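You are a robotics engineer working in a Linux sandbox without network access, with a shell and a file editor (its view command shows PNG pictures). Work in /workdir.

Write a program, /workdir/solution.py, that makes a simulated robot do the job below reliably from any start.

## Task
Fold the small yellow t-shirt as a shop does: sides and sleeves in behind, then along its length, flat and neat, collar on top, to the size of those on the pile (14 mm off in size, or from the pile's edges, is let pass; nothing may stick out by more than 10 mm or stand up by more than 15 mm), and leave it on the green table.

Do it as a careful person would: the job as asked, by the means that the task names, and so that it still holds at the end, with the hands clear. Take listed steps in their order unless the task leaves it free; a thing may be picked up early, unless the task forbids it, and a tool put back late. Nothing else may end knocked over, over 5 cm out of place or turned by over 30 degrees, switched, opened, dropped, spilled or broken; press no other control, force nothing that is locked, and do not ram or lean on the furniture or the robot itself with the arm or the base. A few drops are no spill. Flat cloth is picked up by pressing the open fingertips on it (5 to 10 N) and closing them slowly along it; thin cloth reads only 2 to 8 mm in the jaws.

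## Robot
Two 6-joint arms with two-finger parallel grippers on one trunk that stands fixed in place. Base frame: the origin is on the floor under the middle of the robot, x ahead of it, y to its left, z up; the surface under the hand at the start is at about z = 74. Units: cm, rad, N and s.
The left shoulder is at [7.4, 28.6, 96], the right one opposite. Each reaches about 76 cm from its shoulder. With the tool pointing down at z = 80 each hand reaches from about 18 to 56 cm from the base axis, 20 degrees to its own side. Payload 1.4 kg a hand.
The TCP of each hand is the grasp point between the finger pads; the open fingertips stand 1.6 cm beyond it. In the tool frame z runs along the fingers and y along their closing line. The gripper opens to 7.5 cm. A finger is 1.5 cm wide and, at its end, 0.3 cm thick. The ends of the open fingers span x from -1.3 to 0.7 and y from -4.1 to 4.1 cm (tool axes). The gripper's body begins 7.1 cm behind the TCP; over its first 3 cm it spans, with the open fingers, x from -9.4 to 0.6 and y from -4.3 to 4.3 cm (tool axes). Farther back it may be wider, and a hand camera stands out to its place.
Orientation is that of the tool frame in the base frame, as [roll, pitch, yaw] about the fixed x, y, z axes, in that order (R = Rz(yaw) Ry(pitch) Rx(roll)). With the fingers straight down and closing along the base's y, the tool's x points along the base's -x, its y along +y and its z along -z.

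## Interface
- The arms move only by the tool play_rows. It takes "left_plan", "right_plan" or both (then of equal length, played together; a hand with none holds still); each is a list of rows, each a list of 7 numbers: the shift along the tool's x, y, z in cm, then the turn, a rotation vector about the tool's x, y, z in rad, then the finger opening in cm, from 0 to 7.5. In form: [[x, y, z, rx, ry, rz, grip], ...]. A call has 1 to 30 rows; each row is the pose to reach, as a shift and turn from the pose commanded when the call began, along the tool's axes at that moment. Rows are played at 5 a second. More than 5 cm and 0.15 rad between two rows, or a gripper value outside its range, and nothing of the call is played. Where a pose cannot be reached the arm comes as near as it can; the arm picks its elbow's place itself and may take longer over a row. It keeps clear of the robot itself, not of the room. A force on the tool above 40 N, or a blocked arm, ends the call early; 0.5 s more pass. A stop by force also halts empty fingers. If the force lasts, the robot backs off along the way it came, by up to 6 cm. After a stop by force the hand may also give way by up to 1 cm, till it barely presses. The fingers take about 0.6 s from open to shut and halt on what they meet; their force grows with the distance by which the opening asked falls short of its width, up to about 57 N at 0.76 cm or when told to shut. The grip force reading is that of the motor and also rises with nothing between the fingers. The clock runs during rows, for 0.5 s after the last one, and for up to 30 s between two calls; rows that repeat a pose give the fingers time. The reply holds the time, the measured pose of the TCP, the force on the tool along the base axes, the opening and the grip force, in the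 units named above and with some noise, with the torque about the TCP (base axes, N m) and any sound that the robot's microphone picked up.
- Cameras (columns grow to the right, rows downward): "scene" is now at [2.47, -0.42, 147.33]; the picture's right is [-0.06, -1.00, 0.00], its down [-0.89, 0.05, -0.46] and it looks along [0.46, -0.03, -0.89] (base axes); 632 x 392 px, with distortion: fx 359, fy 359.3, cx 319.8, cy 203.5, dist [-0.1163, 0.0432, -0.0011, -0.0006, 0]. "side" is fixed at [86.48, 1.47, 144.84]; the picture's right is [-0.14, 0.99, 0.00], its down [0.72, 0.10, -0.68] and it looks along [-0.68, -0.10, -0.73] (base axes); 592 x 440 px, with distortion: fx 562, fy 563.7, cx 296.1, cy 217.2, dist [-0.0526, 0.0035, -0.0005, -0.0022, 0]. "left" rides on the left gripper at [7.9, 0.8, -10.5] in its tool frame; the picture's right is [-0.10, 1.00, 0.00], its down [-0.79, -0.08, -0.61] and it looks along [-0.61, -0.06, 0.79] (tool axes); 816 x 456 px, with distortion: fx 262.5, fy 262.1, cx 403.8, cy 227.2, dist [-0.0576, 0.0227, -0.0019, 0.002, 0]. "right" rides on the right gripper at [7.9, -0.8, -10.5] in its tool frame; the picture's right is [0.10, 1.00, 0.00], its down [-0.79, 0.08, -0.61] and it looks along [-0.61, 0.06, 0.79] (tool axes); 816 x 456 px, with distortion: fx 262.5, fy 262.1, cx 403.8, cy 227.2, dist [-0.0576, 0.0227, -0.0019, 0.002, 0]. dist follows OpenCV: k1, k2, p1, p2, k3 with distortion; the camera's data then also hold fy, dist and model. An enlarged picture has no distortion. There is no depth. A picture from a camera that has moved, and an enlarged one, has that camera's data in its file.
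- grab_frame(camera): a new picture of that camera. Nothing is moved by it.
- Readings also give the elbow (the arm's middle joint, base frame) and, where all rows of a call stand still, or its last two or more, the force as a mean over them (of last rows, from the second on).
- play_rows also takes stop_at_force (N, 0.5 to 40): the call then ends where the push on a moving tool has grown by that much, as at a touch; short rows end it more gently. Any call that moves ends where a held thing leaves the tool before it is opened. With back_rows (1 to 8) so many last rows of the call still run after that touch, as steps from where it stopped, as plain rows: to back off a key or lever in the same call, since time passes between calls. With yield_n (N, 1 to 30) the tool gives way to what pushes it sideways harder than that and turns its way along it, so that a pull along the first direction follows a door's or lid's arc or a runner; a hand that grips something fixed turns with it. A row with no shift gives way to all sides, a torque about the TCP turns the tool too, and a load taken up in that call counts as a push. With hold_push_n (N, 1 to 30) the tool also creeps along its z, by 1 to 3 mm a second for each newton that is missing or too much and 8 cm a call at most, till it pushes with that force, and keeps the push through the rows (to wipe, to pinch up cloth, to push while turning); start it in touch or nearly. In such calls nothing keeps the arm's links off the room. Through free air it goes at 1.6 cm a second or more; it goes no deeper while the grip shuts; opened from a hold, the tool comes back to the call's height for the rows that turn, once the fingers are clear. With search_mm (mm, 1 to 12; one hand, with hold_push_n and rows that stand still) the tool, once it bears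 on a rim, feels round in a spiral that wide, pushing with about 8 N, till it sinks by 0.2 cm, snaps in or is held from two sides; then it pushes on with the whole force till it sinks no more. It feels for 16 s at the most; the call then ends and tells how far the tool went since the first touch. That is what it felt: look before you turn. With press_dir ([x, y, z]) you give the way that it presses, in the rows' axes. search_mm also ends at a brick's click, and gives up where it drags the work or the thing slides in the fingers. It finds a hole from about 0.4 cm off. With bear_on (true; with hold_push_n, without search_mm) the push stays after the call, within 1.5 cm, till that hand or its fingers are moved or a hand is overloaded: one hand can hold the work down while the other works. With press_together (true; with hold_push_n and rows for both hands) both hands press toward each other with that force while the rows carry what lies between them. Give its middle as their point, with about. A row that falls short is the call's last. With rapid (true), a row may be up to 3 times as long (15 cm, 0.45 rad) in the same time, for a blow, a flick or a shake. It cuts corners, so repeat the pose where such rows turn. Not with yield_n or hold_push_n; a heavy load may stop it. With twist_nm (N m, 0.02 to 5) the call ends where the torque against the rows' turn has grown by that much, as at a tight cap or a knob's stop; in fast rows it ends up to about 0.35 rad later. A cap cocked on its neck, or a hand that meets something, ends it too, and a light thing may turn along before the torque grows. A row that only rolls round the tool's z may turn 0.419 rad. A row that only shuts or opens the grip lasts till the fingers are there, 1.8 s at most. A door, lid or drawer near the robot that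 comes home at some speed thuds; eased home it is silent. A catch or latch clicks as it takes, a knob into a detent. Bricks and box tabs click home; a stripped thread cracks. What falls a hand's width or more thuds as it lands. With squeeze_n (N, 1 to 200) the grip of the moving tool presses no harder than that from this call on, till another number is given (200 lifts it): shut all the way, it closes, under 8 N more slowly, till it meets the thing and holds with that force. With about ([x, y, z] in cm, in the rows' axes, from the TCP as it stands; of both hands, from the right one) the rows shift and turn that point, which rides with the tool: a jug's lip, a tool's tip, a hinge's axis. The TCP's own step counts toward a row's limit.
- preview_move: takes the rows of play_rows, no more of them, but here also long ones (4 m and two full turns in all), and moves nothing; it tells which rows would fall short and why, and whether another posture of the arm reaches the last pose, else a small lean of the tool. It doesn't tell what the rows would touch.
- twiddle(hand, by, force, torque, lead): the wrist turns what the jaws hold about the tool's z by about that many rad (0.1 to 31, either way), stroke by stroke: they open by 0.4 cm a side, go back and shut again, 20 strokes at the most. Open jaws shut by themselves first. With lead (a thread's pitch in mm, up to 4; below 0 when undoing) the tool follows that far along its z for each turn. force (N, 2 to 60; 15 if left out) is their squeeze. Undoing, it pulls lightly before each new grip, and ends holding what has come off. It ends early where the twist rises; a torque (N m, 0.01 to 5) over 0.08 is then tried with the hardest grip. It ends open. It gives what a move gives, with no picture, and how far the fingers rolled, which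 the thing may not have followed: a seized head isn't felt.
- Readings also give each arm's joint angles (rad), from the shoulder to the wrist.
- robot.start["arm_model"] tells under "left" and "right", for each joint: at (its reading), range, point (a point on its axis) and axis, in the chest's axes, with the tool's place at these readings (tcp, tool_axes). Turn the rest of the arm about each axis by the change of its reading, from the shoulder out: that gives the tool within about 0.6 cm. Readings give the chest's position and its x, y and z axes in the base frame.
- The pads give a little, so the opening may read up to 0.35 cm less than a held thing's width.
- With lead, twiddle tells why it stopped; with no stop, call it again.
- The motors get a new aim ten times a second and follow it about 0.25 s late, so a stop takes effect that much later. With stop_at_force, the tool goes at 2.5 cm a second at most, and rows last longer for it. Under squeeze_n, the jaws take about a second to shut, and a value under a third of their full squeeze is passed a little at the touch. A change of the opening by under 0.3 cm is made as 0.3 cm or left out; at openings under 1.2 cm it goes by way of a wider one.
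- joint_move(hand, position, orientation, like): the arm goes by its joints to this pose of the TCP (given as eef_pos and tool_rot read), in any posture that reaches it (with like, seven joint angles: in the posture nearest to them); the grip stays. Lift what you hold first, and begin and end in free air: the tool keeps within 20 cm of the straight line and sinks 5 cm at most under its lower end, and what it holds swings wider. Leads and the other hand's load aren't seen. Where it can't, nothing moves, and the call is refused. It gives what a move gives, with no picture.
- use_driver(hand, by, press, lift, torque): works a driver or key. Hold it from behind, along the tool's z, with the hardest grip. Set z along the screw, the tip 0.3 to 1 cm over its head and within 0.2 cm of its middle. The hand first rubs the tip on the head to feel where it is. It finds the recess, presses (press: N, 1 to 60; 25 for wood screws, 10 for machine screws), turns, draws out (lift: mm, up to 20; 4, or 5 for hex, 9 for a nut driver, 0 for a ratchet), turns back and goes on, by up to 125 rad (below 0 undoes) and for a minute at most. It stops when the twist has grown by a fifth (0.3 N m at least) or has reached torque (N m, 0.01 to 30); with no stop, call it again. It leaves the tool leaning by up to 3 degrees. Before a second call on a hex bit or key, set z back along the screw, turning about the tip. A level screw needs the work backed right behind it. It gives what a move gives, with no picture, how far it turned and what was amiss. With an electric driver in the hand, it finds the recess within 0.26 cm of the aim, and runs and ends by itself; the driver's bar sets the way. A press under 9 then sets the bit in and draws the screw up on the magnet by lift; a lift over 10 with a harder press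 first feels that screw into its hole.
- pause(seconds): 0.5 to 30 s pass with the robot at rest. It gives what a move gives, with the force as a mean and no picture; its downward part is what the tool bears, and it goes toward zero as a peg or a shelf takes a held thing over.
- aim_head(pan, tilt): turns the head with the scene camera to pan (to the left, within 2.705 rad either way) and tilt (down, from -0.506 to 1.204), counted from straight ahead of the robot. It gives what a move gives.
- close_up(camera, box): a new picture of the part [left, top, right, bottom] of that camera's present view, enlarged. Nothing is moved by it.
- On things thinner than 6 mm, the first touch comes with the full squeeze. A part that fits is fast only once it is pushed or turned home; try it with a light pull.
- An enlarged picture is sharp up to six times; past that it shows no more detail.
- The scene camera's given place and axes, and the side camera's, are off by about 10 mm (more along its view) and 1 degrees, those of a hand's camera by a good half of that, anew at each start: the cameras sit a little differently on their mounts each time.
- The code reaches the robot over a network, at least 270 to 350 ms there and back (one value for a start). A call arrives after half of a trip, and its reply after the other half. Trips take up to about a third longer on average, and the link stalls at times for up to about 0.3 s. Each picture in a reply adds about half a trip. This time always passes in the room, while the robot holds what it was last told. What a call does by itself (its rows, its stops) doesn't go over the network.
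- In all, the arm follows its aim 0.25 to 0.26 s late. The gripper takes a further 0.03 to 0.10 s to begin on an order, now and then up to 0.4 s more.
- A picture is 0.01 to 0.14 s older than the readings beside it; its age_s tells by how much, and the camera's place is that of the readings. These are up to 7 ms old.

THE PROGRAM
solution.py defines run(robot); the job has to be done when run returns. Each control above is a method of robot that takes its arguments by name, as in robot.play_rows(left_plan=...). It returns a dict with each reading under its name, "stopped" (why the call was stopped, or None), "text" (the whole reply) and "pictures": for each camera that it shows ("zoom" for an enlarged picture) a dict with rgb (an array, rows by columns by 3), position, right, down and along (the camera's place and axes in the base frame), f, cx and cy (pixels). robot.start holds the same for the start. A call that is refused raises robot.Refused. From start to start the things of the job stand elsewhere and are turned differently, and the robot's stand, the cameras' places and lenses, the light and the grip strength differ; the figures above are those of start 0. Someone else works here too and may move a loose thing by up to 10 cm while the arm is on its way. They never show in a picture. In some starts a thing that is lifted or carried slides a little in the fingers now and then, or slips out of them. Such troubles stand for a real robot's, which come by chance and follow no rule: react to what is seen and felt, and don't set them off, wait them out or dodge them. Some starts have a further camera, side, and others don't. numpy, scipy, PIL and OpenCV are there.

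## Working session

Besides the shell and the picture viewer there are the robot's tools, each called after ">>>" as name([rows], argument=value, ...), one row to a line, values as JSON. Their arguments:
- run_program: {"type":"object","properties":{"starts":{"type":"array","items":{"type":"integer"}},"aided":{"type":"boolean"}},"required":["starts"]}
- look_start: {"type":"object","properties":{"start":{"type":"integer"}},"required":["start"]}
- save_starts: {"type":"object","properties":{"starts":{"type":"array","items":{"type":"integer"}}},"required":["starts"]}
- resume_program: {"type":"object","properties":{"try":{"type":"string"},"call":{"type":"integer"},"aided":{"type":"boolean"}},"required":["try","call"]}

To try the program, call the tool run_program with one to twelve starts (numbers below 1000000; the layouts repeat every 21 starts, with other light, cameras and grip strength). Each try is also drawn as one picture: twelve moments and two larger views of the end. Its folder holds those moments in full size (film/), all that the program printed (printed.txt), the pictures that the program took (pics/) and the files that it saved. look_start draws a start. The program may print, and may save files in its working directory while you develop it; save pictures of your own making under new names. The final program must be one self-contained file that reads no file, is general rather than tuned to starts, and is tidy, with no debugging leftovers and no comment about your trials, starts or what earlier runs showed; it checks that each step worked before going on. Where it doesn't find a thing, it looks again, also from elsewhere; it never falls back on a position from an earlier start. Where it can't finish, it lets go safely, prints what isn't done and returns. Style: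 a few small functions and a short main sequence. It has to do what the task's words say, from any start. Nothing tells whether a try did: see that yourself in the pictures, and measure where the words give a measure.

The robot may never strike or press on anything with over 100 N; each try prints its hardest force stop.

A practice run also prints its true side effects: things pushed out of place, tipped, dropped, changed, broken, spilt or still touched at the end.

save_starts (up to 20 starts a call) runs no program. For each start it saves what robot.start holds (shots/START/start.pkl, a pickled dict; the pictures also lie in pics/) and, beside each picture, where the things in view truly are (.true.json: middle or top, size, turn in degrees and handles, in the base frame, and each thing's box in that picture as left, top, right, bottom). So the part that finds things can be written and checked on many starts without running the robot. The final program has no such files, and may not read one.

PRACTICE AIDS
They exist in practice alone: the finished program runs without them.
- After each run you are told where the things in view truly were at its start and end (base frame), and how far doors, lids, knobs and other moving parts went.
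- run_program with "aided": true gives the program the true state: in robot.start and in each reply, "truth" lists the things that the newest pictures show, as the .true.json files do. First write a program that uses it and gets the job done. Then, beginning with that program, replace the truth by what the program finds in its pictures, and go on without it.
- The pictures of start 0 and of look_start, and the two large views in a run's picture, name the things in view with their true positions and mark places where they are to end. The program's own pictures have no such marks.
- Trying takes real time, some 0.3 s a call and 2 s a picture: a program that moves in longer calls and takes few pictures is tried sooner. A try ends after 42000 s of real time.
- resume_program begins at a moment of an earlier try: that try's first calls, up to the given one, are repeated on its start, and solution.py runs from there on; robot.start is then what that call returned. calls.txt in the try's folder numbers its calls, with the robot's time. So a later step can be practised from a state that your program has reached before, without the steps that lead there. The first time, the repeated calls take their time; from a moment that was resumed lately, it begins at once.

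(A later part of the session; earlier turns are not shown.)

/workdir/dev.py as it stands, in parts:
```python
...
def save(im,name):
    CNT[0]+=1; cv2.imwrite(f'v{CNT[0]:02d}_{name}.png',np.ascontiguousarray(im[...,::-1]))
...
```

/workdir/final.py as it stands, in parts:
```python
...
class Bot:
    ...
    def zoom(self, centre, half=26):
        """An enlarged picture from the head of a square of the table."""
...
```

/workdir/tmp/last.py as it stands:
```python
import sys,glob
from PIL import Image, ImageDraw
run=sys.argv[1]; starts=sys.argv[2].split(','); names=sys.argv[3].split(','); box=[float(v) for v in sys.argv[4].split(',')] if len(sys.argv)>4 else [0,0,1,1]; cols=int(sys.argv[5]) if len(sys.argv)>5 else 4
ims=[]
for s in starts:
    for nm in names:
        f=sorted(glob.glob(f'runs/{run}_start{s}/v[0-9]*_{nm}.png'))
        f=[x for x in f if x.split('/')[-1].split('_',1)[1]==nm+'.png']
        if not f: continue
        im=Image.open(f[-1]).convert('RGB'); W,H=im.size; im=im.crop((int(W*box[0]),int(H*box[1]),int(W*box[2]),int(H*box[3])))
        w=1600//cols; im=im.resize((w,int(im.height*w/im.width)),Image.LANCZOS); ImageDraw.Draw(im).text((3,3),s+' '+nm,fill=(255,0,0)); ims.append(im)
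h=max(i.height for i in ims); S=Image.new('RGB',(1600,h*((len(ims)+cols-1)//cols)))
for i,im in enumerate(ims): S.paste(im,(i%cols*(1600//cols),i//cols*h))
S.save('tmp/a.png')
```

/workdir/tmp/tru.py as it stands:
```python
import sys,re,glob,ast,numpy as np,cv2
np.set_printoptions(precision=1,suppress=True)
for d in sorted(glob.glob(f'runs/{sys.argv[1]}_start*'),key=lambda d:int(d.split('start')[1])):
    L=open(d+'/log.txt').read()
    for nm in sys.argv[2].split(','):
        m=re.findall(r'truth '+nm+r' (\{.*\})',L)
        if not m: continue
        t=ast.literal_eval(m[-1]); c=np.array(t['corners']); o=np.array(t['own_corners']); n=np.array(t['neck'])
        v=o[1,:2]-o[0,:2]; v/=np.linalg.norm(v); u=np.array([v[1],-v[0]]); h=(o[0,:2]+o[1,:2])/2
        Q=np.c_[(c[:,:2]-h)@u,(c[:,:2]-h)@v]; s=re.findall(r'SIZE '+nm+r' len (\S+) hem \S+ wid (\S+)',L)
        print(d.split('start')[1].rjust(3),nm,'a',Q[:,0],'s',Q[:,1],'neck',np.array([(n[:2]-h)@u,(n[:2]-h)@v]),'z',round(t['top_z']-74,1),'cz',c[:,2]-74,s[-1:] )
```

View /workdir/tmp/a.png

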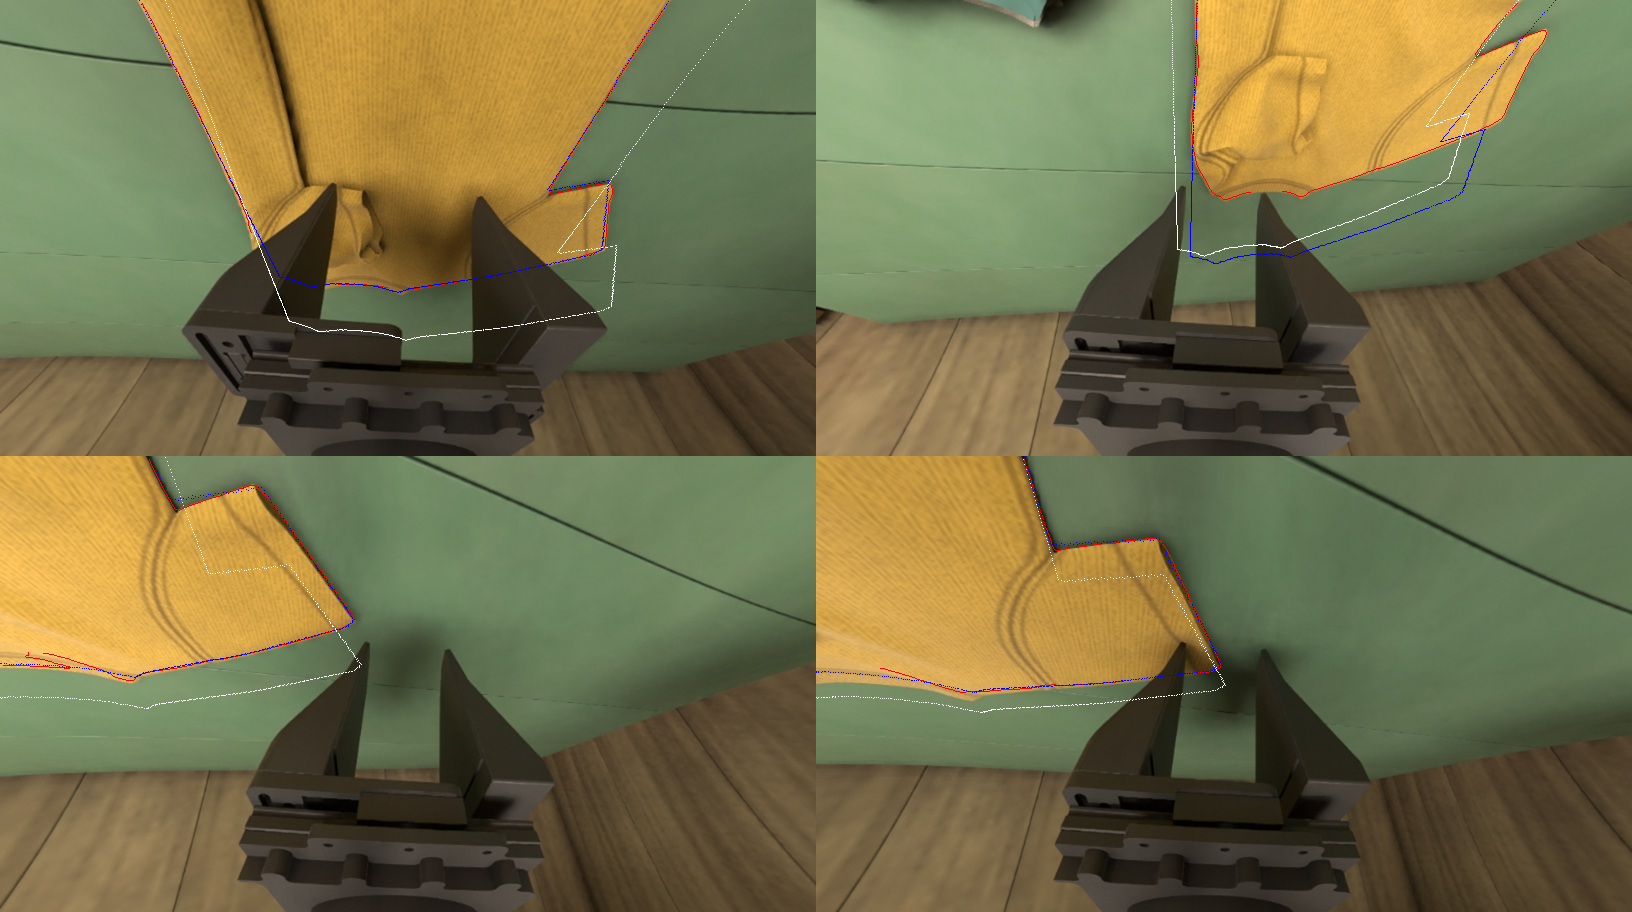

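```bash
cd /workdir; ls runs/020_start18/pics | grep png | sed -n 34,42p | tr '\n' ' '; python3 - <<'E'
import glob
from PIL import Image, ImageDraw
fs=[f for f in sorted(glob.glob('runs/020_start18/pics/*zoom.png')) if 95<int(f.split('/')[-1][:3])<114]+['runs/020_start18/pics/095_right.png']+sorted(glob.glob('runs/020_start18/v*_H[49].png'))
S=Image.new('RGB',(1600,800))
for i,f in enumerate(fs[:8]):
    im=Image.open(f).convert('RGB'); im.thumbnail((400,400)); ImageDraw.Draw(im).text((3,3),f.split('/')[-1],fill=(255,0,0)); S.paste(im,(i%4*400,i//4*400))
S.save('tmp/a.png')
E
awk '/PICK 24.17/{p=1} p' runs/020_start18/log.txt | head -16 | tr -s ' '
```

```text
100_zoom.png 104_zoom.png 107_zoom.png 111_scene.png 112_zoom.png 114_right.png 125_scene.png 126_zoom.png 128_right.png  PICK 24.17 18.76
[119s/1165] fold_side r tip [ 49.55 -17.81 81.9 ] F [0.4, -0.4, -0.6] w 0.14
 track [0.46 1.05 0.01] 0.98
[122s/1203] fold_side r tip [ 51.51 -25.46 81.31] F [1.4, -0.9, 0.4] w 0.14
[123s/1225] fold_side r tip [ 52.25 -26.56 78.55] F [-2.8, -0.7, -0.3] w 0.14
 track [-0.05 0. -0. ] 0.95
 prof [13.7 12.7 11.6 10.8 9.7 8.9 8.2 6.9]
 HELD -0.48 2.57 z 4.6 line 13.68
[124s/1262] settle r tip [ 53.28 -26.99 78.27] F [-1.0, -0.3, -1.1] w 0.14
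[126s/1284] settle r tip [ 53.75 -26.98 79.02] F [3.8, 0.7, -0.6] w 0.14
 track [ 0.05 0.03 -0. ] 0.95
 prof [13.7 12.5 11.6 10.7 9.7 8.8 8.2 6.8]
 HELD 0.93 2.02 z 5.0 line 13.65
UPSET the side does not follow the sleeve
[128s/1323] let_go r tip [ 54.12 -26.95 86.83] F [3.0, 0.6, 0.1] w 3.04
[131s/1332] park l tip [30.13 23.89 95.84] F [1.0, 0.4, 0.2] w 7.51
```

View /workdir/tmp/a.png

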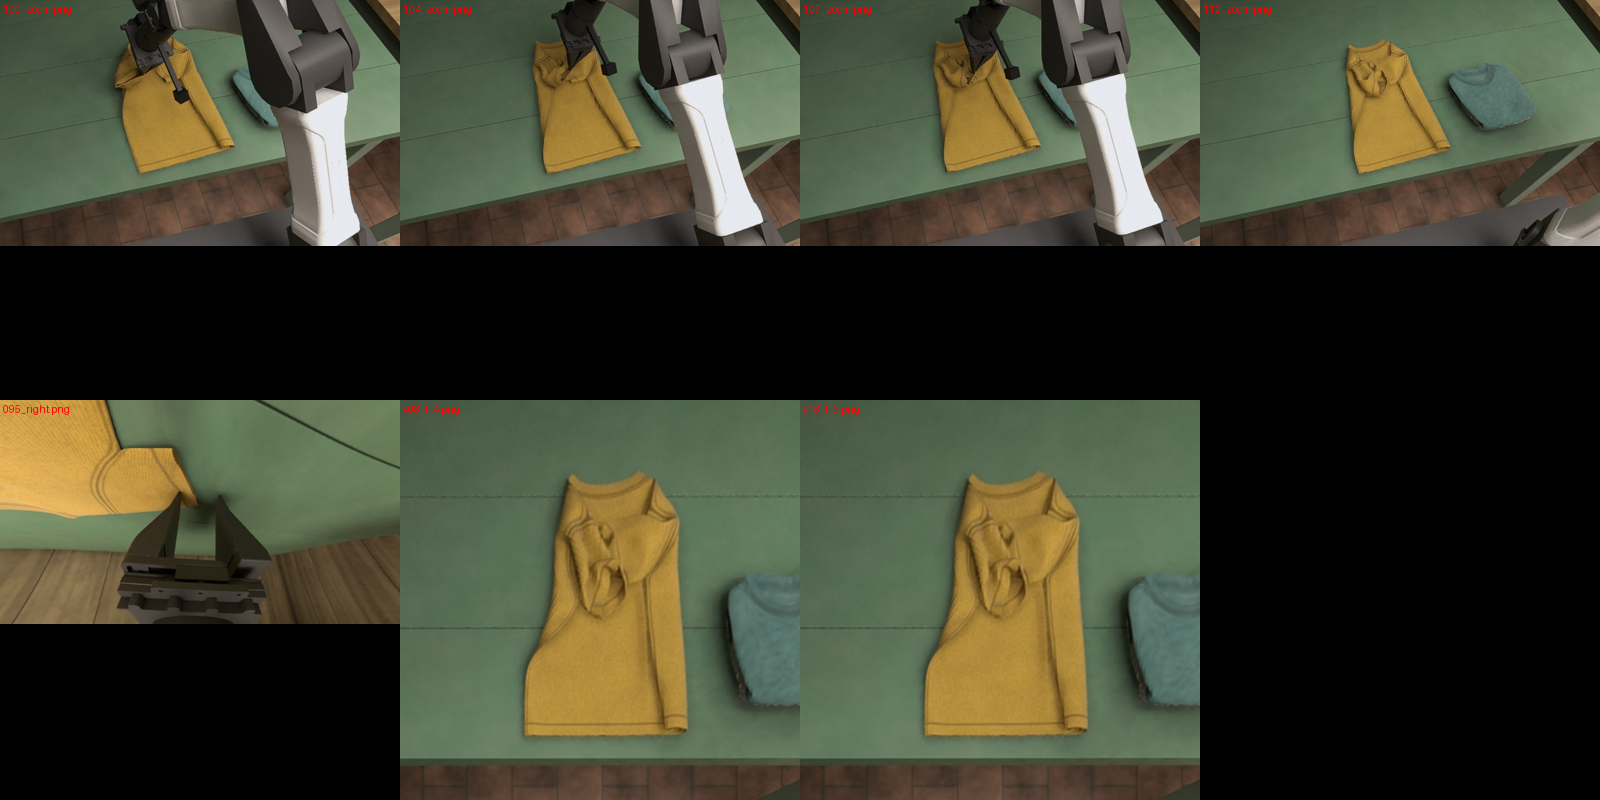

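```bash
cd /workdir; python3 tmp/last.py 020 2,4,8,9,12,14,0,3,17,19 P 0.1,0.1,0.9,0.9 5; sed -i "s/o=np.array(t\['own_corners'\])/o=c[np.argsort(c[:,0])[:2]]; o=o[np.argsort(o[:,1])]/" tmp/tru.py; python3 tmp/tru.py 020 P | cut -c1-125; for s in 2 4 8 9 12 14 0 3 17 19; do echo -n "$s: $(grep -o "'deep': [-0-9.]*" runs/020_start$s/log.txt) E $(grep 'truth E ' runs/020_start$s/log.txt | grep -o "top_z': [0-9.]*" | cut -c9-) S $(grep 'truth S' runs/020_start$s/log.txt | grep -o "top_z': [0-9.]*" | cut -c9- | tail -1) | "; grep -h -E 'PATTED' runs/020_start$s/log.txt | awk '{printf "%s ",$3}'; grep -h CORNERS runs/020_start$s/log.txt | tr -s ' ' | tr '\n' ' '; grep -c 'TRY [12]' runs/020_start$s/log.txt; done
```

```text
  0 P a [ 0.   0.  17.5 16.8] s [ 8.  -8.  -7.5  7.4] neck [ 2.4 -1.6] z 3.2 cz [0.3 1.1 1.4 0.8] [('17.5', '17.3')]
  2 P a [16.8 -0.  -0.  16.2] s [ 7.1  7.4 -7.4 -7.1] neck [ 2.  -0.3] z 3.4 cz [1.3 0.5 1.2 2. ] [('17.0', '15.9')]
  3 P a [-0.  -0.  17.1 16.1] s [ 8.3 -8.3 -7.1  7.7] neck [ 1.5 -1.5] z 3.3 cz [0.6 0.5 1.7 1.3] [('17.1', '17.5')]
  4 P a [16.   0.  -0.  16.6] s [ 7.4  7.2 -7.2 -7.1] neck [ 0.9 -0.1] z 3.2 cz [0.1 1.  1.2 1. ] [('16.4', '16.2')]
  8 P a [ 0.   0.  17.6 16.9] s [ 7.3 -7.3 -7.3  6.6] neck [ 2.7 -1.3] z 3.1 cz [0.2 1.2 1.1 2. ] [('17.4', '16.8')]
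  9 P a [ 0.  -0.  17.3 17.3] s [ 7.5 -7.5 -7.   7. ] neck [ 2.7 -0.4] z 2.8 cz [0.8 1.  0.9 1.8] [('17.5', '17.0')]
 12 P a [15.7  0.   0.  16.9] s [ 7.1  7.4 -7.4 -7.2] neck [ 2.  -0.7] z 3.2 cz [0.2 0.2 1.2 1.6] [('17.0', '16.2')]
 14 P a [17.  -0.   0.  17.3] s [ 7.8  7.9 -7.9 -7.6] neck [ 2.9 -1.4] z 3.1 cz [1.3 0.6 1.1 1.2] [('17.4', '17.1')]
 17 P a [-0.   0.  17.2 17.8] s [ 7.4 -7.4 -7.1  7.1] neck [3.  0.2] z 3.3 cz [0.4 1.2 1.3 0.8] [('17.5', '15.7')]
 19 P a [-0.  -0.  16.9 16.8] s [ 7.6 -7.6 -7.4  6.9] neck [ 2.3 -0.4] z 2.9 cz [1.  1.2 0.5 0.9] [('17.2', '15.9')]
2: 'deep': 0 E 77.7 S 76.6 | 3.6 3.5 3.3 3.3 3.3 3.3 3.3 3.4  CORNERS [33.91 6.68] [33.38 -6.75] PICK [-2.06 -1.1 ] [-2.01 1.11] 0
4: 'deep': 0 E 77.5 S 77.7 | 3.4 3.4 3.2 3.2 3.2 3.2 3.2 3.2  CORNERS [34.73 6.42] [34.48 -6.54] PICK [-2.11 -1.01] [-2.17 1.13] 0
8: 'deep': -1.0 E 77.6 S 76.6 | 3.0 2.8 2.8 2.8 2.8 2.7 2.6 3.1  CORNERS [33.98 6.61] [33.57 -6.96] PICK [-1.64 -1.47] [-2. 1.05] 0
9: 'deep': -1.0 E 78.2 S 76.9 | 3.3 3.2 3.3 3.3 3.2 2.9 2.9 2.8  CORNERS [34.54 7.03] [34.64 -6.36] PICK [-2.04 -0.85] [-2.19 1.08] 0
12: 'deep': 0 E 77.9 S 77.9 | 3.5 3.4 3.4 3.4 3.3 2.9 2.9 3.2  CORNERS [34.76 6.3 ] [34.48 -6.75] PICK [-1.93 -1.18] [-2.14 1.2 ] 0
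14: 'deep': 0 E 77.7 S 76.5 | 3.2 3.2 3.2 3.2 3.3 3.1 3.1 3.1  CORNERS [33.47 6.21] [32.24 -7.51] PICK [-2.02 -0.74] [-2.16 1. ] 0
0: 'deep': -1.0 E 78.0 S 77.1 | 3.5 3.4 3.4 3.3 3.3 3.2 3.2 3.2  CORNERS [34.18 6.43] [34.05 -6.63] PICK [-2.22 -1.09] [-2.16 0.98] 0
3: 'deep': -1.0 E 77.9 S 76.7 | 3.5 3.4 3.5 3.4 3.3 3.3 3.3 3.3  CORNERS [34.25 7.15] [34.69 -6.65] PICK [-1.97 -1.03] [-2.21 0.88] 0
17: 'deep': -1.0 E 77.4 S 77.8 | 3.2 3.2 3.2 3.2 3.2 3.3 3.3 3.3  CORNERS [34.81 6.27] [34.66 -6.53] PICK [-1.67 -1.41] [-2.23 1.02] 0
19: 'deep': 0 E 77.7 S 76.7 | 3.4 3.4 3.1 3.0 3.1 2.9 2.9 2.9  CORNERS [34.29 6.02] [33.72 -6.77] PICK [-2.29 -1.16] [-2.14 1.03] 0
```

View /workdir/tmp/a.png

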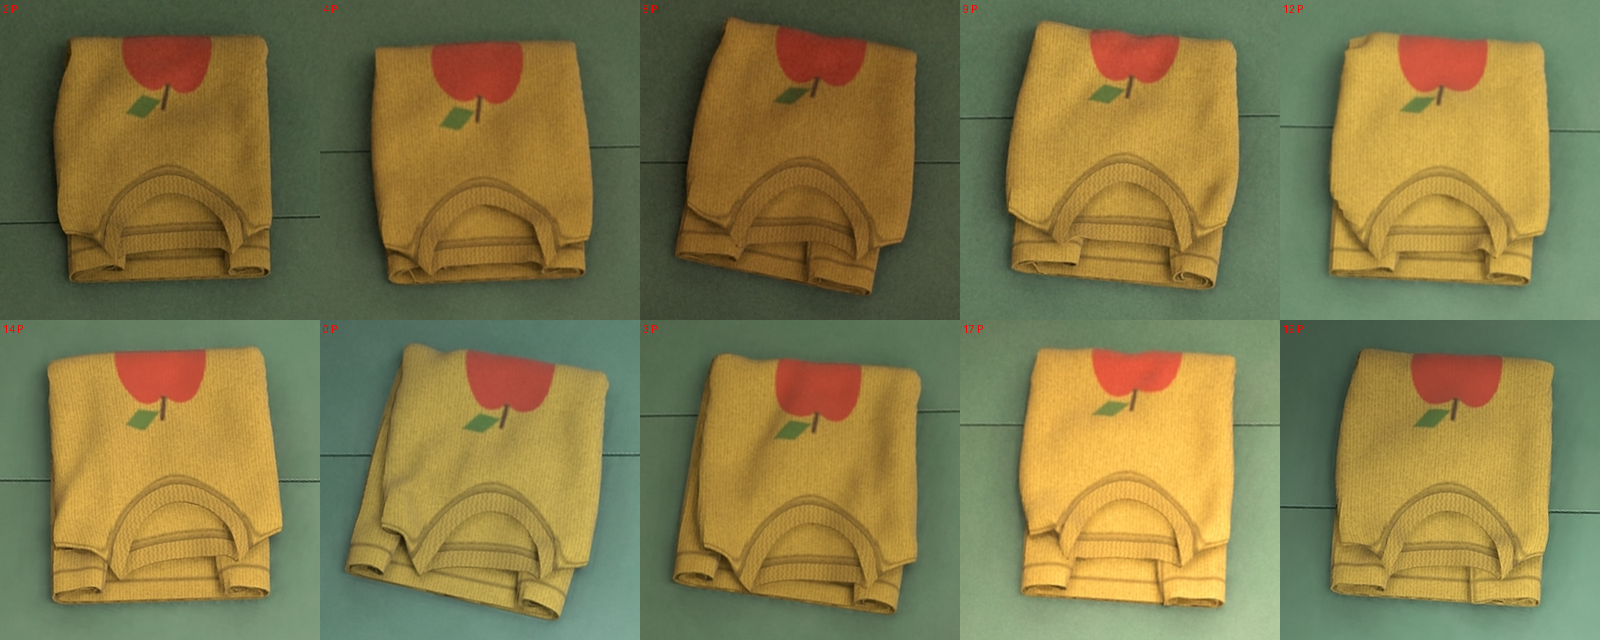

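```bash
cd /workdir; for s in 0 3 8 2 14; do echo == $s; grep -E 'AT S' runs/020_start$s/log.txt | tail -1; awk '/CORNERS/{p=1} p' runs/020_start$s/log.txt | grep -E 'HEM|track|LAND|HELDEND|AT E0' | tr -s ' ' | sed 's/np.float64//g' | cut -c1-110; done; python3 tmp/last.py 020 0,3,8 dra1,lay1,lay2,lay3,lay4,held 0.15,0.1,0.85,0.9 6
```

```text
== 0
   AT S1 [27.79  0.4   0.02] pile -49.3
 track [ 0.29 1.79 -0.07] 1.0
 HEM [36.35 1.79 -0.06] short -1.3 [-2.36 -0.32] [-2.11 0.52]
 track [-0. 0.33 0. ] 1.0
 track [-0.04 0.05 -0. ] 0.89
 LAND 3.5 None [ 3.67 -0.13] [ 3.54 -0.09] [7.28 7.27]
 track [-0.02 -0.19 0. ] 0.89
 LAND 1.3 [17.66 18.07] [1.68 0.04] [1.55 0.31] [4.84 4.77]
 track [-0.14 -0.17 -0.01] 1.0
 LAND 0 [17.09 17.41] [0.07 0.14] [0.43 0.37] [2.89 3.12]
 track [-0.15 0.05 -0.02] 1.0
 HELDEND {'left': (16.97709696893744), 'right': (17.152964417214065)}
 AT E0 [36.05 2.12 -0.09] pile -49.3
== 3
   AT S1 [26.96 -0.16 -0.  ] pile -38.3
 track [ 0.12 0.05 -0.02] 1.0
 HEM [36.01 0.05 -0.02] short -1.0 [-2.29 0.08] [-1.97 0.79]
 track [-0.02 0.3 -0. ] 1.0
 track [-0.05 -0.25 0. ] 0.85
 LAND 3.5 None [3.63 0.24] [3.55 0.29] [7.28 7.27]
 track [-0. -0.07 -0. ] 0.9
 LAND 1.3 [17.3 17.4] [ 1.73 -0.1 ] [ 1.56 -0.02] [5.18 4.51]
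 track [-0.01 -0.03 -0. ] 1.0
 LAND 0 [16.41 17.15] [-0.05 0.07] [0.26 0.26] [2.56 3.24]
 track [-0.04 0.01 -0.01] 1.0
 HELDEND {'left': (16.604036640436263), 'right': (16.88323705063479)}
 AT E0 [35.93 0.18 -0.03] pile -38.3
== 8
   AT S1 [28.5  -1.8   0.03] pile -50.1
 track [ 0.11 -0.65 -0.03] 1.0
 HEM [35.9 -0.65 -0.02] short -0.9 [-2.06 0.9 ] [-1.51 1.26]
 track [-0.02 -0.06 0. ] 1.0
 track [-0.05 0.01 -0. ] 1.0
 LAND 3.5 None [3.7 0.01] [3.51 0.1 ] [7.41 7.4 ]
 track [-0. -0.02 -0. ] 0.97
 LAND 1.3 [17.29 18.18] [ 1.83 -0.19] [1.92 0.2 ] [5.13 5.27]
 track [-0.02 -0.07 -0. ] 1.0
 LAND 0 [16.86 17.56] [0.07 0.01] [0.22 0.09] [2.52 2.57]
 track [-0.06 0.02 -0.01] 0.99
 HELDEND {'left': (16.929870991687107), 'right': (17.010646490281015)}
 AT E0 [35.76 -0.81 -0.04] pile -50.1
== 2
   AT S1 [27.88 -1.29 -0.04] pile -48.7
 track [ 0.33 -3.83 0.11] 1.0
 HEM [36.22 -3.83 0.09] short -1.2 [-1.57 0.62] [-2.36 1.07]
 track [-0.04 0.04 -0. ] 1.0
 track [-0.05 -0.06 -0. ] 1.0
 LAND 3.5 None [3.61 0.15] [3.64 0.08] [7.22 7.32]
 track [ 0.01 -0.01 -0. ] 1.0
 LAND 1.3 [17.68 17.44] [ 1.54 -0.24] [1.57 0.1 ] [4.92 4.85]
 track [-0.03 0.11 -0. ] 0.99
 LAND 0 [16.86 16.91] [ 0.26 -0.26] [0.23 0.01] [3.12 2.94]
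 track [ 0.01 -0.14 0. ] 0.99
 HELDEND {'left': (16.60680708302065), 'right': (16.834876801535795)}
 AT E0 [36.06 -3.28 0.09] pile -48.7
== 14
   AT S1 [28.92 -2.98  0.09] pile -33.4
 track [ 0.14 -1.33 -0.01] 1.0
 HEM [36.4 -1.33 0.04] short -1.4 [-1.96 -0.13] [-2.59 0.16]
 track [-0.01 0.07 -0. ] 0.86
 track [-0.07 0.25 -0.01] 0.84
 LAND 3.5 [17.73 18.25] [ 3.51 -0.27] [ 3.75 -0.26] [7.17 7.21]
 track [-0.1 -0.01 0.01] 0.76
 LAND 1.3 [17.5 17.88] [ 1.54 -0.22] [ 1.37 -0.07] [4.52 4.29]
 track [-0.6 -0.02 0. ] 0.92
 LAND 0 [17.29 17.68] [ 0.79 -0.18] [0.84 0.07] [3.31 2.95]
 track [-0.4 0.1 -0. ] 0.95
 HELDEND {'left': (17.25166588939021), 'right': (17.062001096241715)}
 AT E0 [35.31 -1.36 0.03] pile -33.4
```

View /workdir/tmp/a.png

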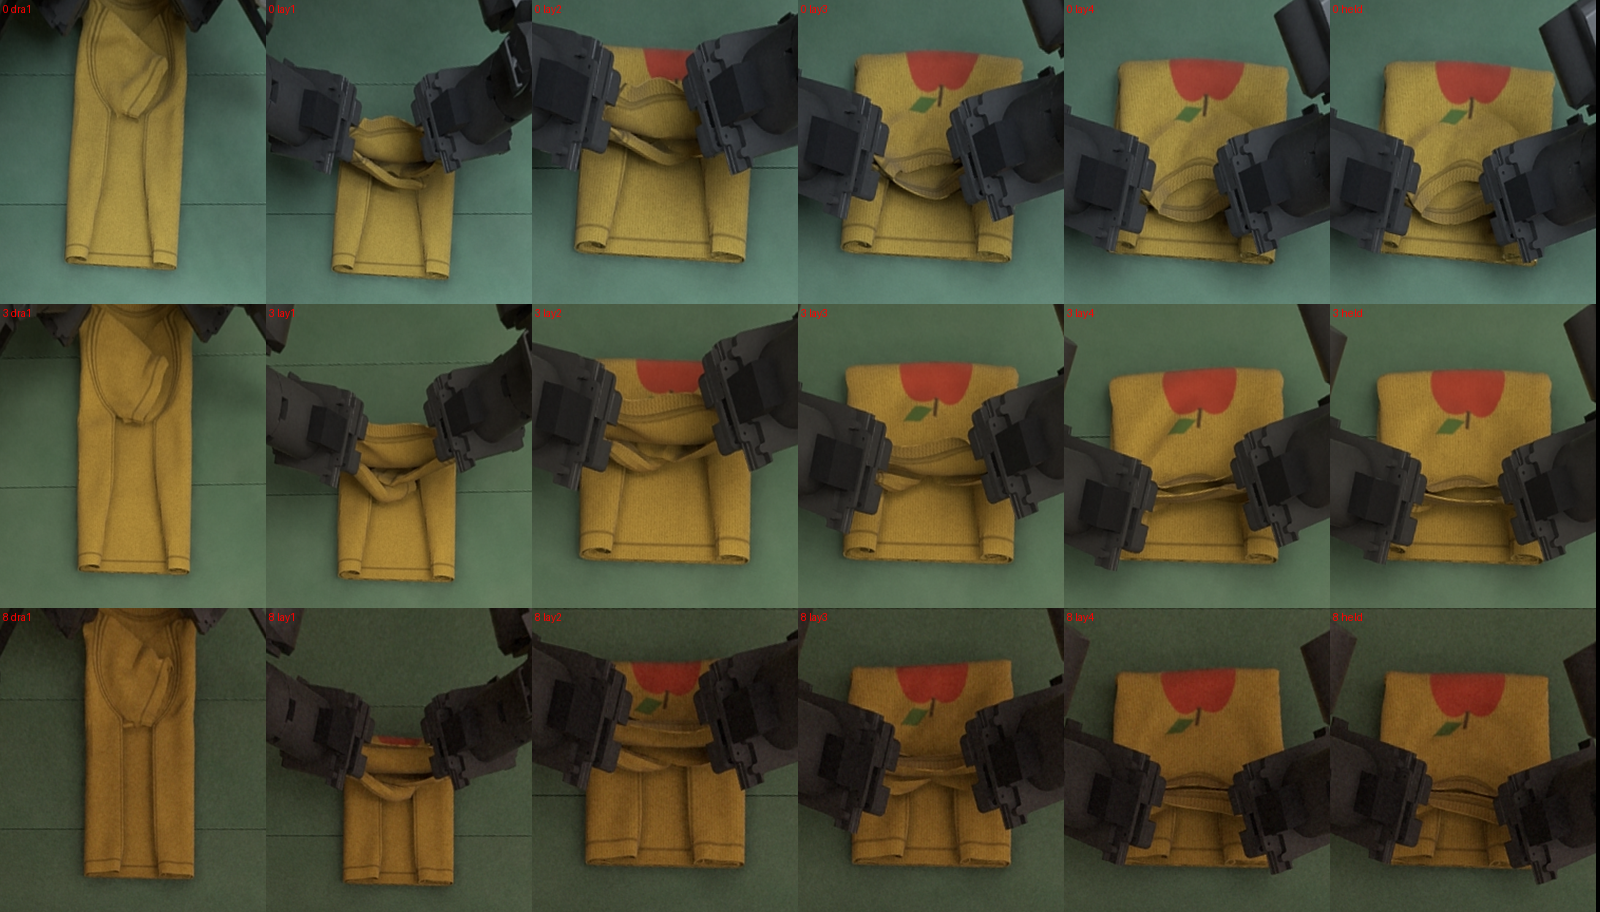

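```bash
cd /workdir; python3 tmp/last.py 020 0,3,8,14,12 E,P 0.1,0.1,0.9,0.9 6; python3 tmp/tru.py 020 E | cut -c1-125; for s in 0 3 8 9 17 2 4 12 14 19; do echo $s $(grep -E 'AT E' runs/020_start$s/log.txt | tr -s ' ' | cut -d']' -f1); done; grep '] pat' runs/020_start3/log.txt | head -5
```

```text
  0 E a [ 0.   0.  17.  16.5] s [ 7.8 -7.8 -7.8  7.6] neck [ 2.8 -1.2] z 4.0 cz [0.5 1.2 1.9 1.3] [('17.5', '16.4')]
  2 E a [16.5  0.   0.  16.4] s [ 7.4  7.3 -7.3 -6.9] neck [ 2.1 -0.2] z 3.7 cz [1.1 0.5 1.2 2.1] [('17.0', '15.7')]
  3 E a [-0.   0.  16.8 16. ] s [ 7.9 -7.9 -7.4  8.1] neck [ 1.6 -1. ] z 3.9 cz [0.7 1.1 1.2 0.3] [('17.0', '16.6')]
  4 E a [16.  -0.   0.  16.6] s [ 7.4  7.1 -7.1 -7.2] neck [ 0.9 -0.2] z 3.5 cz [0.2 1.  1.2 1.2] [('16.4', '16.1')]
  8 E a [ 0.   0.  16.7 16.9] s [ 7.3 -7.3 -7.6  6.9] neck [ 2.6 -0.6] z 3.6 cz [0.2 0.2 1.9 2.3] [('17.4', '16.4')]
  9 E a [ 0.  -0.  16.8 16.5] s [ 7.3 -7.3 -7.   7.5] neck [2.7 0. ] z 4.2 cz [0.8 1.1 2.2 2.2] [('17.6', '16.4')]
 12 E a [16.4  0.   0.  16.8] s [ 7.3  7.3 -7.3 -7.1] neck [ 2.3 -0.4] z 3.9 cz [2.1 0.2 0.2 2.1] [('17.2', '15.9')]
 14 E a [16.9 -0.   0.  17.1] s [ 7.9  7.9 -7.9 -7.5] neck [ 3.  -1.3] z 3.7 cz [1.8 0.6 1.1 1.5] [('17.5', '16.7')]
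 17 E a [17.4  0.   0.  16.7] s [ 7.4  7.4 -7.4 -7.1] neck [2.8 0.4] z 3.4 cz [1.5 0.4 1.2 0.7] [('17.5', '15.7')]
 19 E a [16.9 -0.  -0.  17. ] s [ 7.1  7.6 -7.6 -7.3] neck [2.7 0.1] z 3.7 cz [1.6 1.1 1.2 0.5] [('17.4', '15.5')]
0 AT E0 [36.05 2.12 -0.09 AT E1 [34.21 1.82 -0.22
3 AT E0 [35.93 0.18 -0.03 AT E1 [34.05 -0.41 -0.15
8 AT E0 [35.76 -0.81 -0.04 AT E1 [33.85 -1.16 -0.17
9 AT E0 [35.49 -2. -0.06 AT E1 [33.81 -2.7 -0.11
17 AT E0 [35.87 -0.39 0.03 AT E1 [33.87 -0.89 -0.05
2 AT E0 [36.06 -3.28 0.09 AT E1 [35.74 -3.18 0.03
4 AT E0 [35.56 -1.63 0.04 AT E1 [35.56 -1.63 0.04
12 AT E0 [35.53 -2.09 0.04 AT E1 [34.58 -1.96 -0.04
14 AT E0 [35.31 -1.36 0.03 AT E1 [35.27 -1.28 0.03
19 AT E0 [36.1 -2.73 0.08 AT E1 [34.81 -1.79 -0.05
[194s/1962] pat r tip [40.07  0.2  82.92] F [-1.1, -1.6, -0.1] w 7.51
[201s/2020] pat r tip [51.44  2.51 79.4 ] F [1.2, 0.8, -0.4] w 7.51
[206s/2064] pat r tip [51.23  0.41 79.08] F [0.0, 0.4, -0.9] w 7.51
[212s/2122] pat r tip [48.42  1.67 79.37] F [1.4, 1.9, -1.0] w 7.51
[218s/2185] pat r tip [45.3   2.49 79.34] F [-0.8, -0.8, 0.4] w 7.51
```

View /workdir/tmp/a.png

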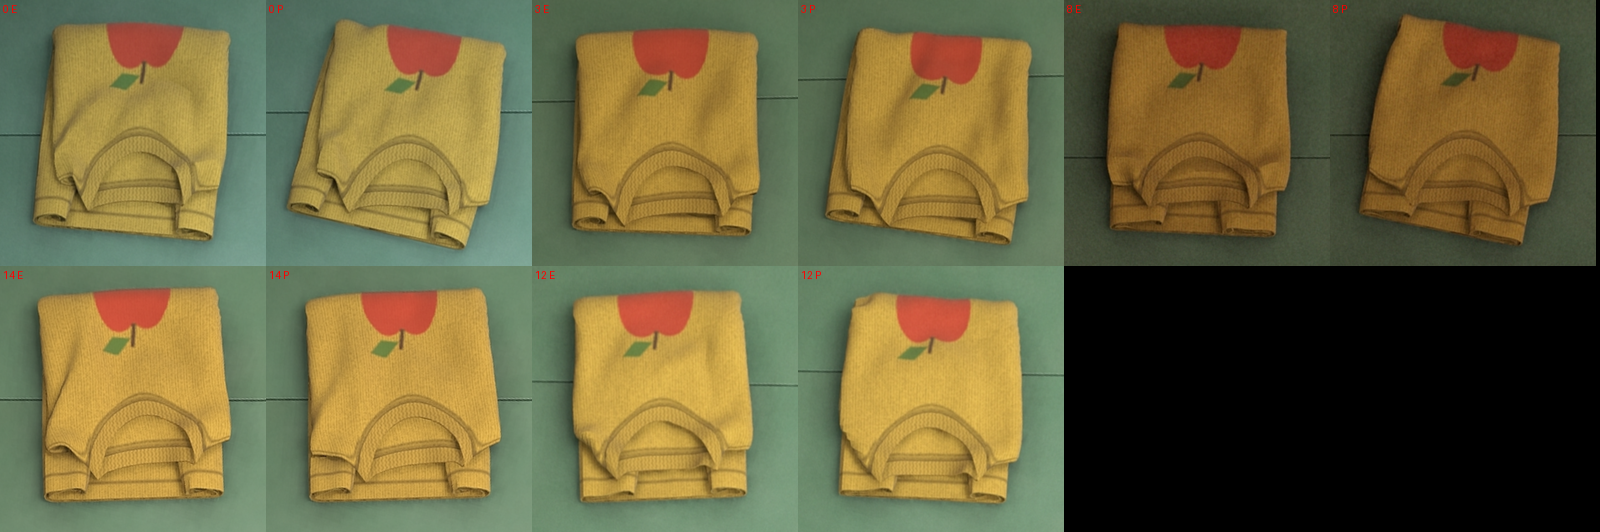

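```bash
cd /workdir; grep -l -E 'slipped|Lost' runs/0{15,16,17,18,19,20}_start*/log.txt runs/0{15,16,17}_start*/printed.txt 2>/dev/null | tr '\n' ' '; echo; awk '/] fold_length/{p=1} p' runs/018_start6/log.txt | grep -E 'pinch|draw_out|lay_over|UPSET|MISS' | tr -s ' ' | head -16; for r in 019 020; do for d in runs/${r}_start*; do echo -n "${d##*start}: "; grep -E 'HELD |FOLD|PICK [0-9]' $d/log.txt | head -14 | awk '/FOLD/{printf "| "} /PICK/{printf "P%.1f,%.1f ",$2,$3} /HELD/{printf "(%.1f)%.1f ",$2,$7}'; echo; done; done
```

```text
runs/018_start6/log.txt 
 MISS [-0.45 0.48 -0. ] [-0.44 -0.5 -0. ]
[166s/1494] pinch l tip [60.3 6.93 74.24] F [2.2, 0.5, 5.1] w 0.25
[166s/1494] pinch r tip [60.52 -4.36 73.86] F [3.0, 0.2, 4.9] w 0.0
[167s/1523] pinch l tip [60.55 7.11 77.46] F [-2.0, 0.4, -0.5] w 0.25
[167s/1523] pinch r tip [60.81 -4.5 76.93] F [2.7, 0.8, -0.5] w 0.0
 MISS [-0.25 -0.2 -0. ]
[177s/1671] pinch r tip [60. -4.2 73.52] F [1.7, -0.3, 3.7] w 0.0
[178s/1686] pinch r tip [60.29 -4.29 76.65] F [-4.0, -1.5, 0.7] w 0.0
 MISS [ 0.35 0.58 -0. ]
[188s/1847] pinch r tip [59.86 -4.49 73.07] F [2.3, -0.9, 4.8] w 0.0
[190s/1868] pinch r tip [60.21 -4.42 76.28] F [-3.1, -1.7, 0.6] w 0.0
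UPSET the fingers caught no cloth
 MISS [ 0.02 -0.01 -0. ]
 MISS [-0.49 0.32 -0. ] [-0.27 -0.09 -0. ]
[240s/2185] pinch l tip [60.4 6.51 74.1 ] F [2.2, -0.5, 4.0] w 0.19
[240s/2185] pinch r tip [60.49 -5.42 73.88] F [0.6, -0.6, 4.9] w 0.15
0: | P25.9,19.6 (0.2)10.1 (1.4)8.2 (1.8)7.6 | P25.3,19.5 (0.3)10.4 (1.7)8.8 (2.2)7.8 
1: | P26.0,19.3 (0.2)9.7 (1.3)8.0 (1.7)7.4 | P25.6,19.6 (0.2)8.9 (0.9)9.0 (1.8)8.5 (2.1)8.2 (2.5)8.0 (2.8)7.7 
10: | P26.1,19.2 (0.5)9.5 (1.3)8.5 (1.6)7.5 | P25.2,19.0 (0.0)9.1 (0.8)8.7 (1.4)8.2 (1.8)7.9 
11: | P25.6,19.2 (0.4)9.9 (1.7)8.3 (1.9)7.7 | P25.3,19.3 (0.1)10.8 (1.6)9.1 (2.4)8.0 (2.8)7.8 
13: | P25.8,19.6 (0.2)9.6 (1.3)8.0 (1.7)7.6 | P25.4,19.4 (0.3)8.9 (1.0)8.9 (1.6)9.0 (2.4)8.7 (2.9)8.5 (3.5)8.0 
15: | P26.1,19.2 (0.2)8.4 (0.6)7.6 | P25.7,19.5 (0.3)10.8 (1.6)9.2 (2.5)8.0 (2.8)7.9 
17: | P26.1,19.2 (0.3)9.6 (1.4)8.0 (1.7)7.5 | P25.3,19.2 (0.4)8.6 (0.9)8.5 (1.5)8.6 (1.9)8.4 (2.3)8.4 (2.8)8.3 
19: | P25.7,19.1 (0.2)9.9 (1.3)8.1 (1.7)7.6 | P25.6,19.3 (0.2)8.9 (0.8)8.9 (1.6)9.0 (2.4)8.6 (3.0)8.3 (3.3)8.0 
3: | P25.9,19.1 (0.3)9.9 (1.3)8.4 (1.7)7.5 | P24.8,18.6 (0.2)8.9 (0.9)8.9 (1.5)9.1 (2.5)8.8 (3.1)8.5 (3.6)8.2 
5: | P25.4,19.3 (0.3)9.7 (1.5)8.2 (1.8)7.5 | P25.1,19.0 (0.0)9.2 (0.9)8.2 (1.3)7.7 
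6: | P25.6,19.2 (0.4)9.5 (1.3)8.5 (1.7)7.6 | P25.1,19.3 (0.2)10.3 (1.5)8.7 (1.8)8.2 (2.4)7.6 
7: | P26.1,19.4 (0.1)9.9 (1.4)8.0 (1.8)7.5 | P25.6,19.2 (0.2)9.0 (1.0)8.9 (1.7)9.1 (2.5)8.5 (3.0)8.4 (3.5)7.9 
0: | P26.2,19.6 (0.3)9.4 (1.2)8.3 (1.6)7.5 | P25.3,19.4 (0.3)10.3 (1.6)8.6 (2.2)7.6 
12: | P26.3,19.4 (0.3)9.7 (1.4)8.0 (1.8)7.5 | P25.8,19.4 (0.3)9.0 (1.1)8.4 (1.5)8.4 (1.9)8.0 (2.3)7.9 
14: | P26.3,19.4 (0.2)8.5 (0.5)8.4 (1.0)7.4 | P25.6,19.2 (0.5)8.9 (0.9)9.0 (1.9)8.5 (2.2)8.5 (2.7)8.4 (3.1)8.1 
16: | P25.8,19.3 (0.2)10.2 (1.7)8.2 (2.1)7.5 | | | | | | | | | 
17: | P26.4,19.3 (0.3)10.1 (1.5)8.4 (1.9)7.7 | P25.4,19.2 (0.1)10.9 (1.5)9.1 (2.3)8.0 (2.7)7.4 
18: | P26.0,19.4 (0.1)10.2 (1.6)8.6 (1.9)8.6 (2.3)8.6 (3.3)7.4 | P24.2,18.8 (-0.5)13.7 (0.9)13.7 | | | 
19: | P26.1,19.1 (0.1)8.4 (0.5)8.2 (0.8)7.4 | P25.7,19.4 (0.3)10.2 (1.7)8.7 (2.2)7.8 
2: | P25.8,19.4 (0.2)9.3 (1.1)8.1 (1.4)7.5 | P25.5,19.3 (0.4)9.6 (1.4)9.0 (2.1)8.5 (2.7)7.9 
3: | P25.9,19.1 (0.2)10.0 (1.4)8.3 (1.9)7.5 | P25.4,19.3 (-0.1)10.3 (1.4)8.5 (2.0)7.5 
4: | P26.0,19.3 (0.2)8.4 (0.6)7.6 | P25.4,19.2 (0.3)11.4 (1.7)9.8 (3.0)8.0 (3.3)7.4 
8: | P26.1,19.4 (0.2)9.4 (1.1)8.2 (1.5)7.5 | P25.8,19.6 (0.2)10.4 (1.6)8.9 (2.3)7.8 
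9: | P25.9,19.3 (0.2)9.9 (1.5)8.3 (1.8)7.5 | P25.5,19.2 (0.2)9.5 (1.2)9.1 (2.0)8.6 (2.6)8.1 (3.0)8.0 (3.3)7.5 
```

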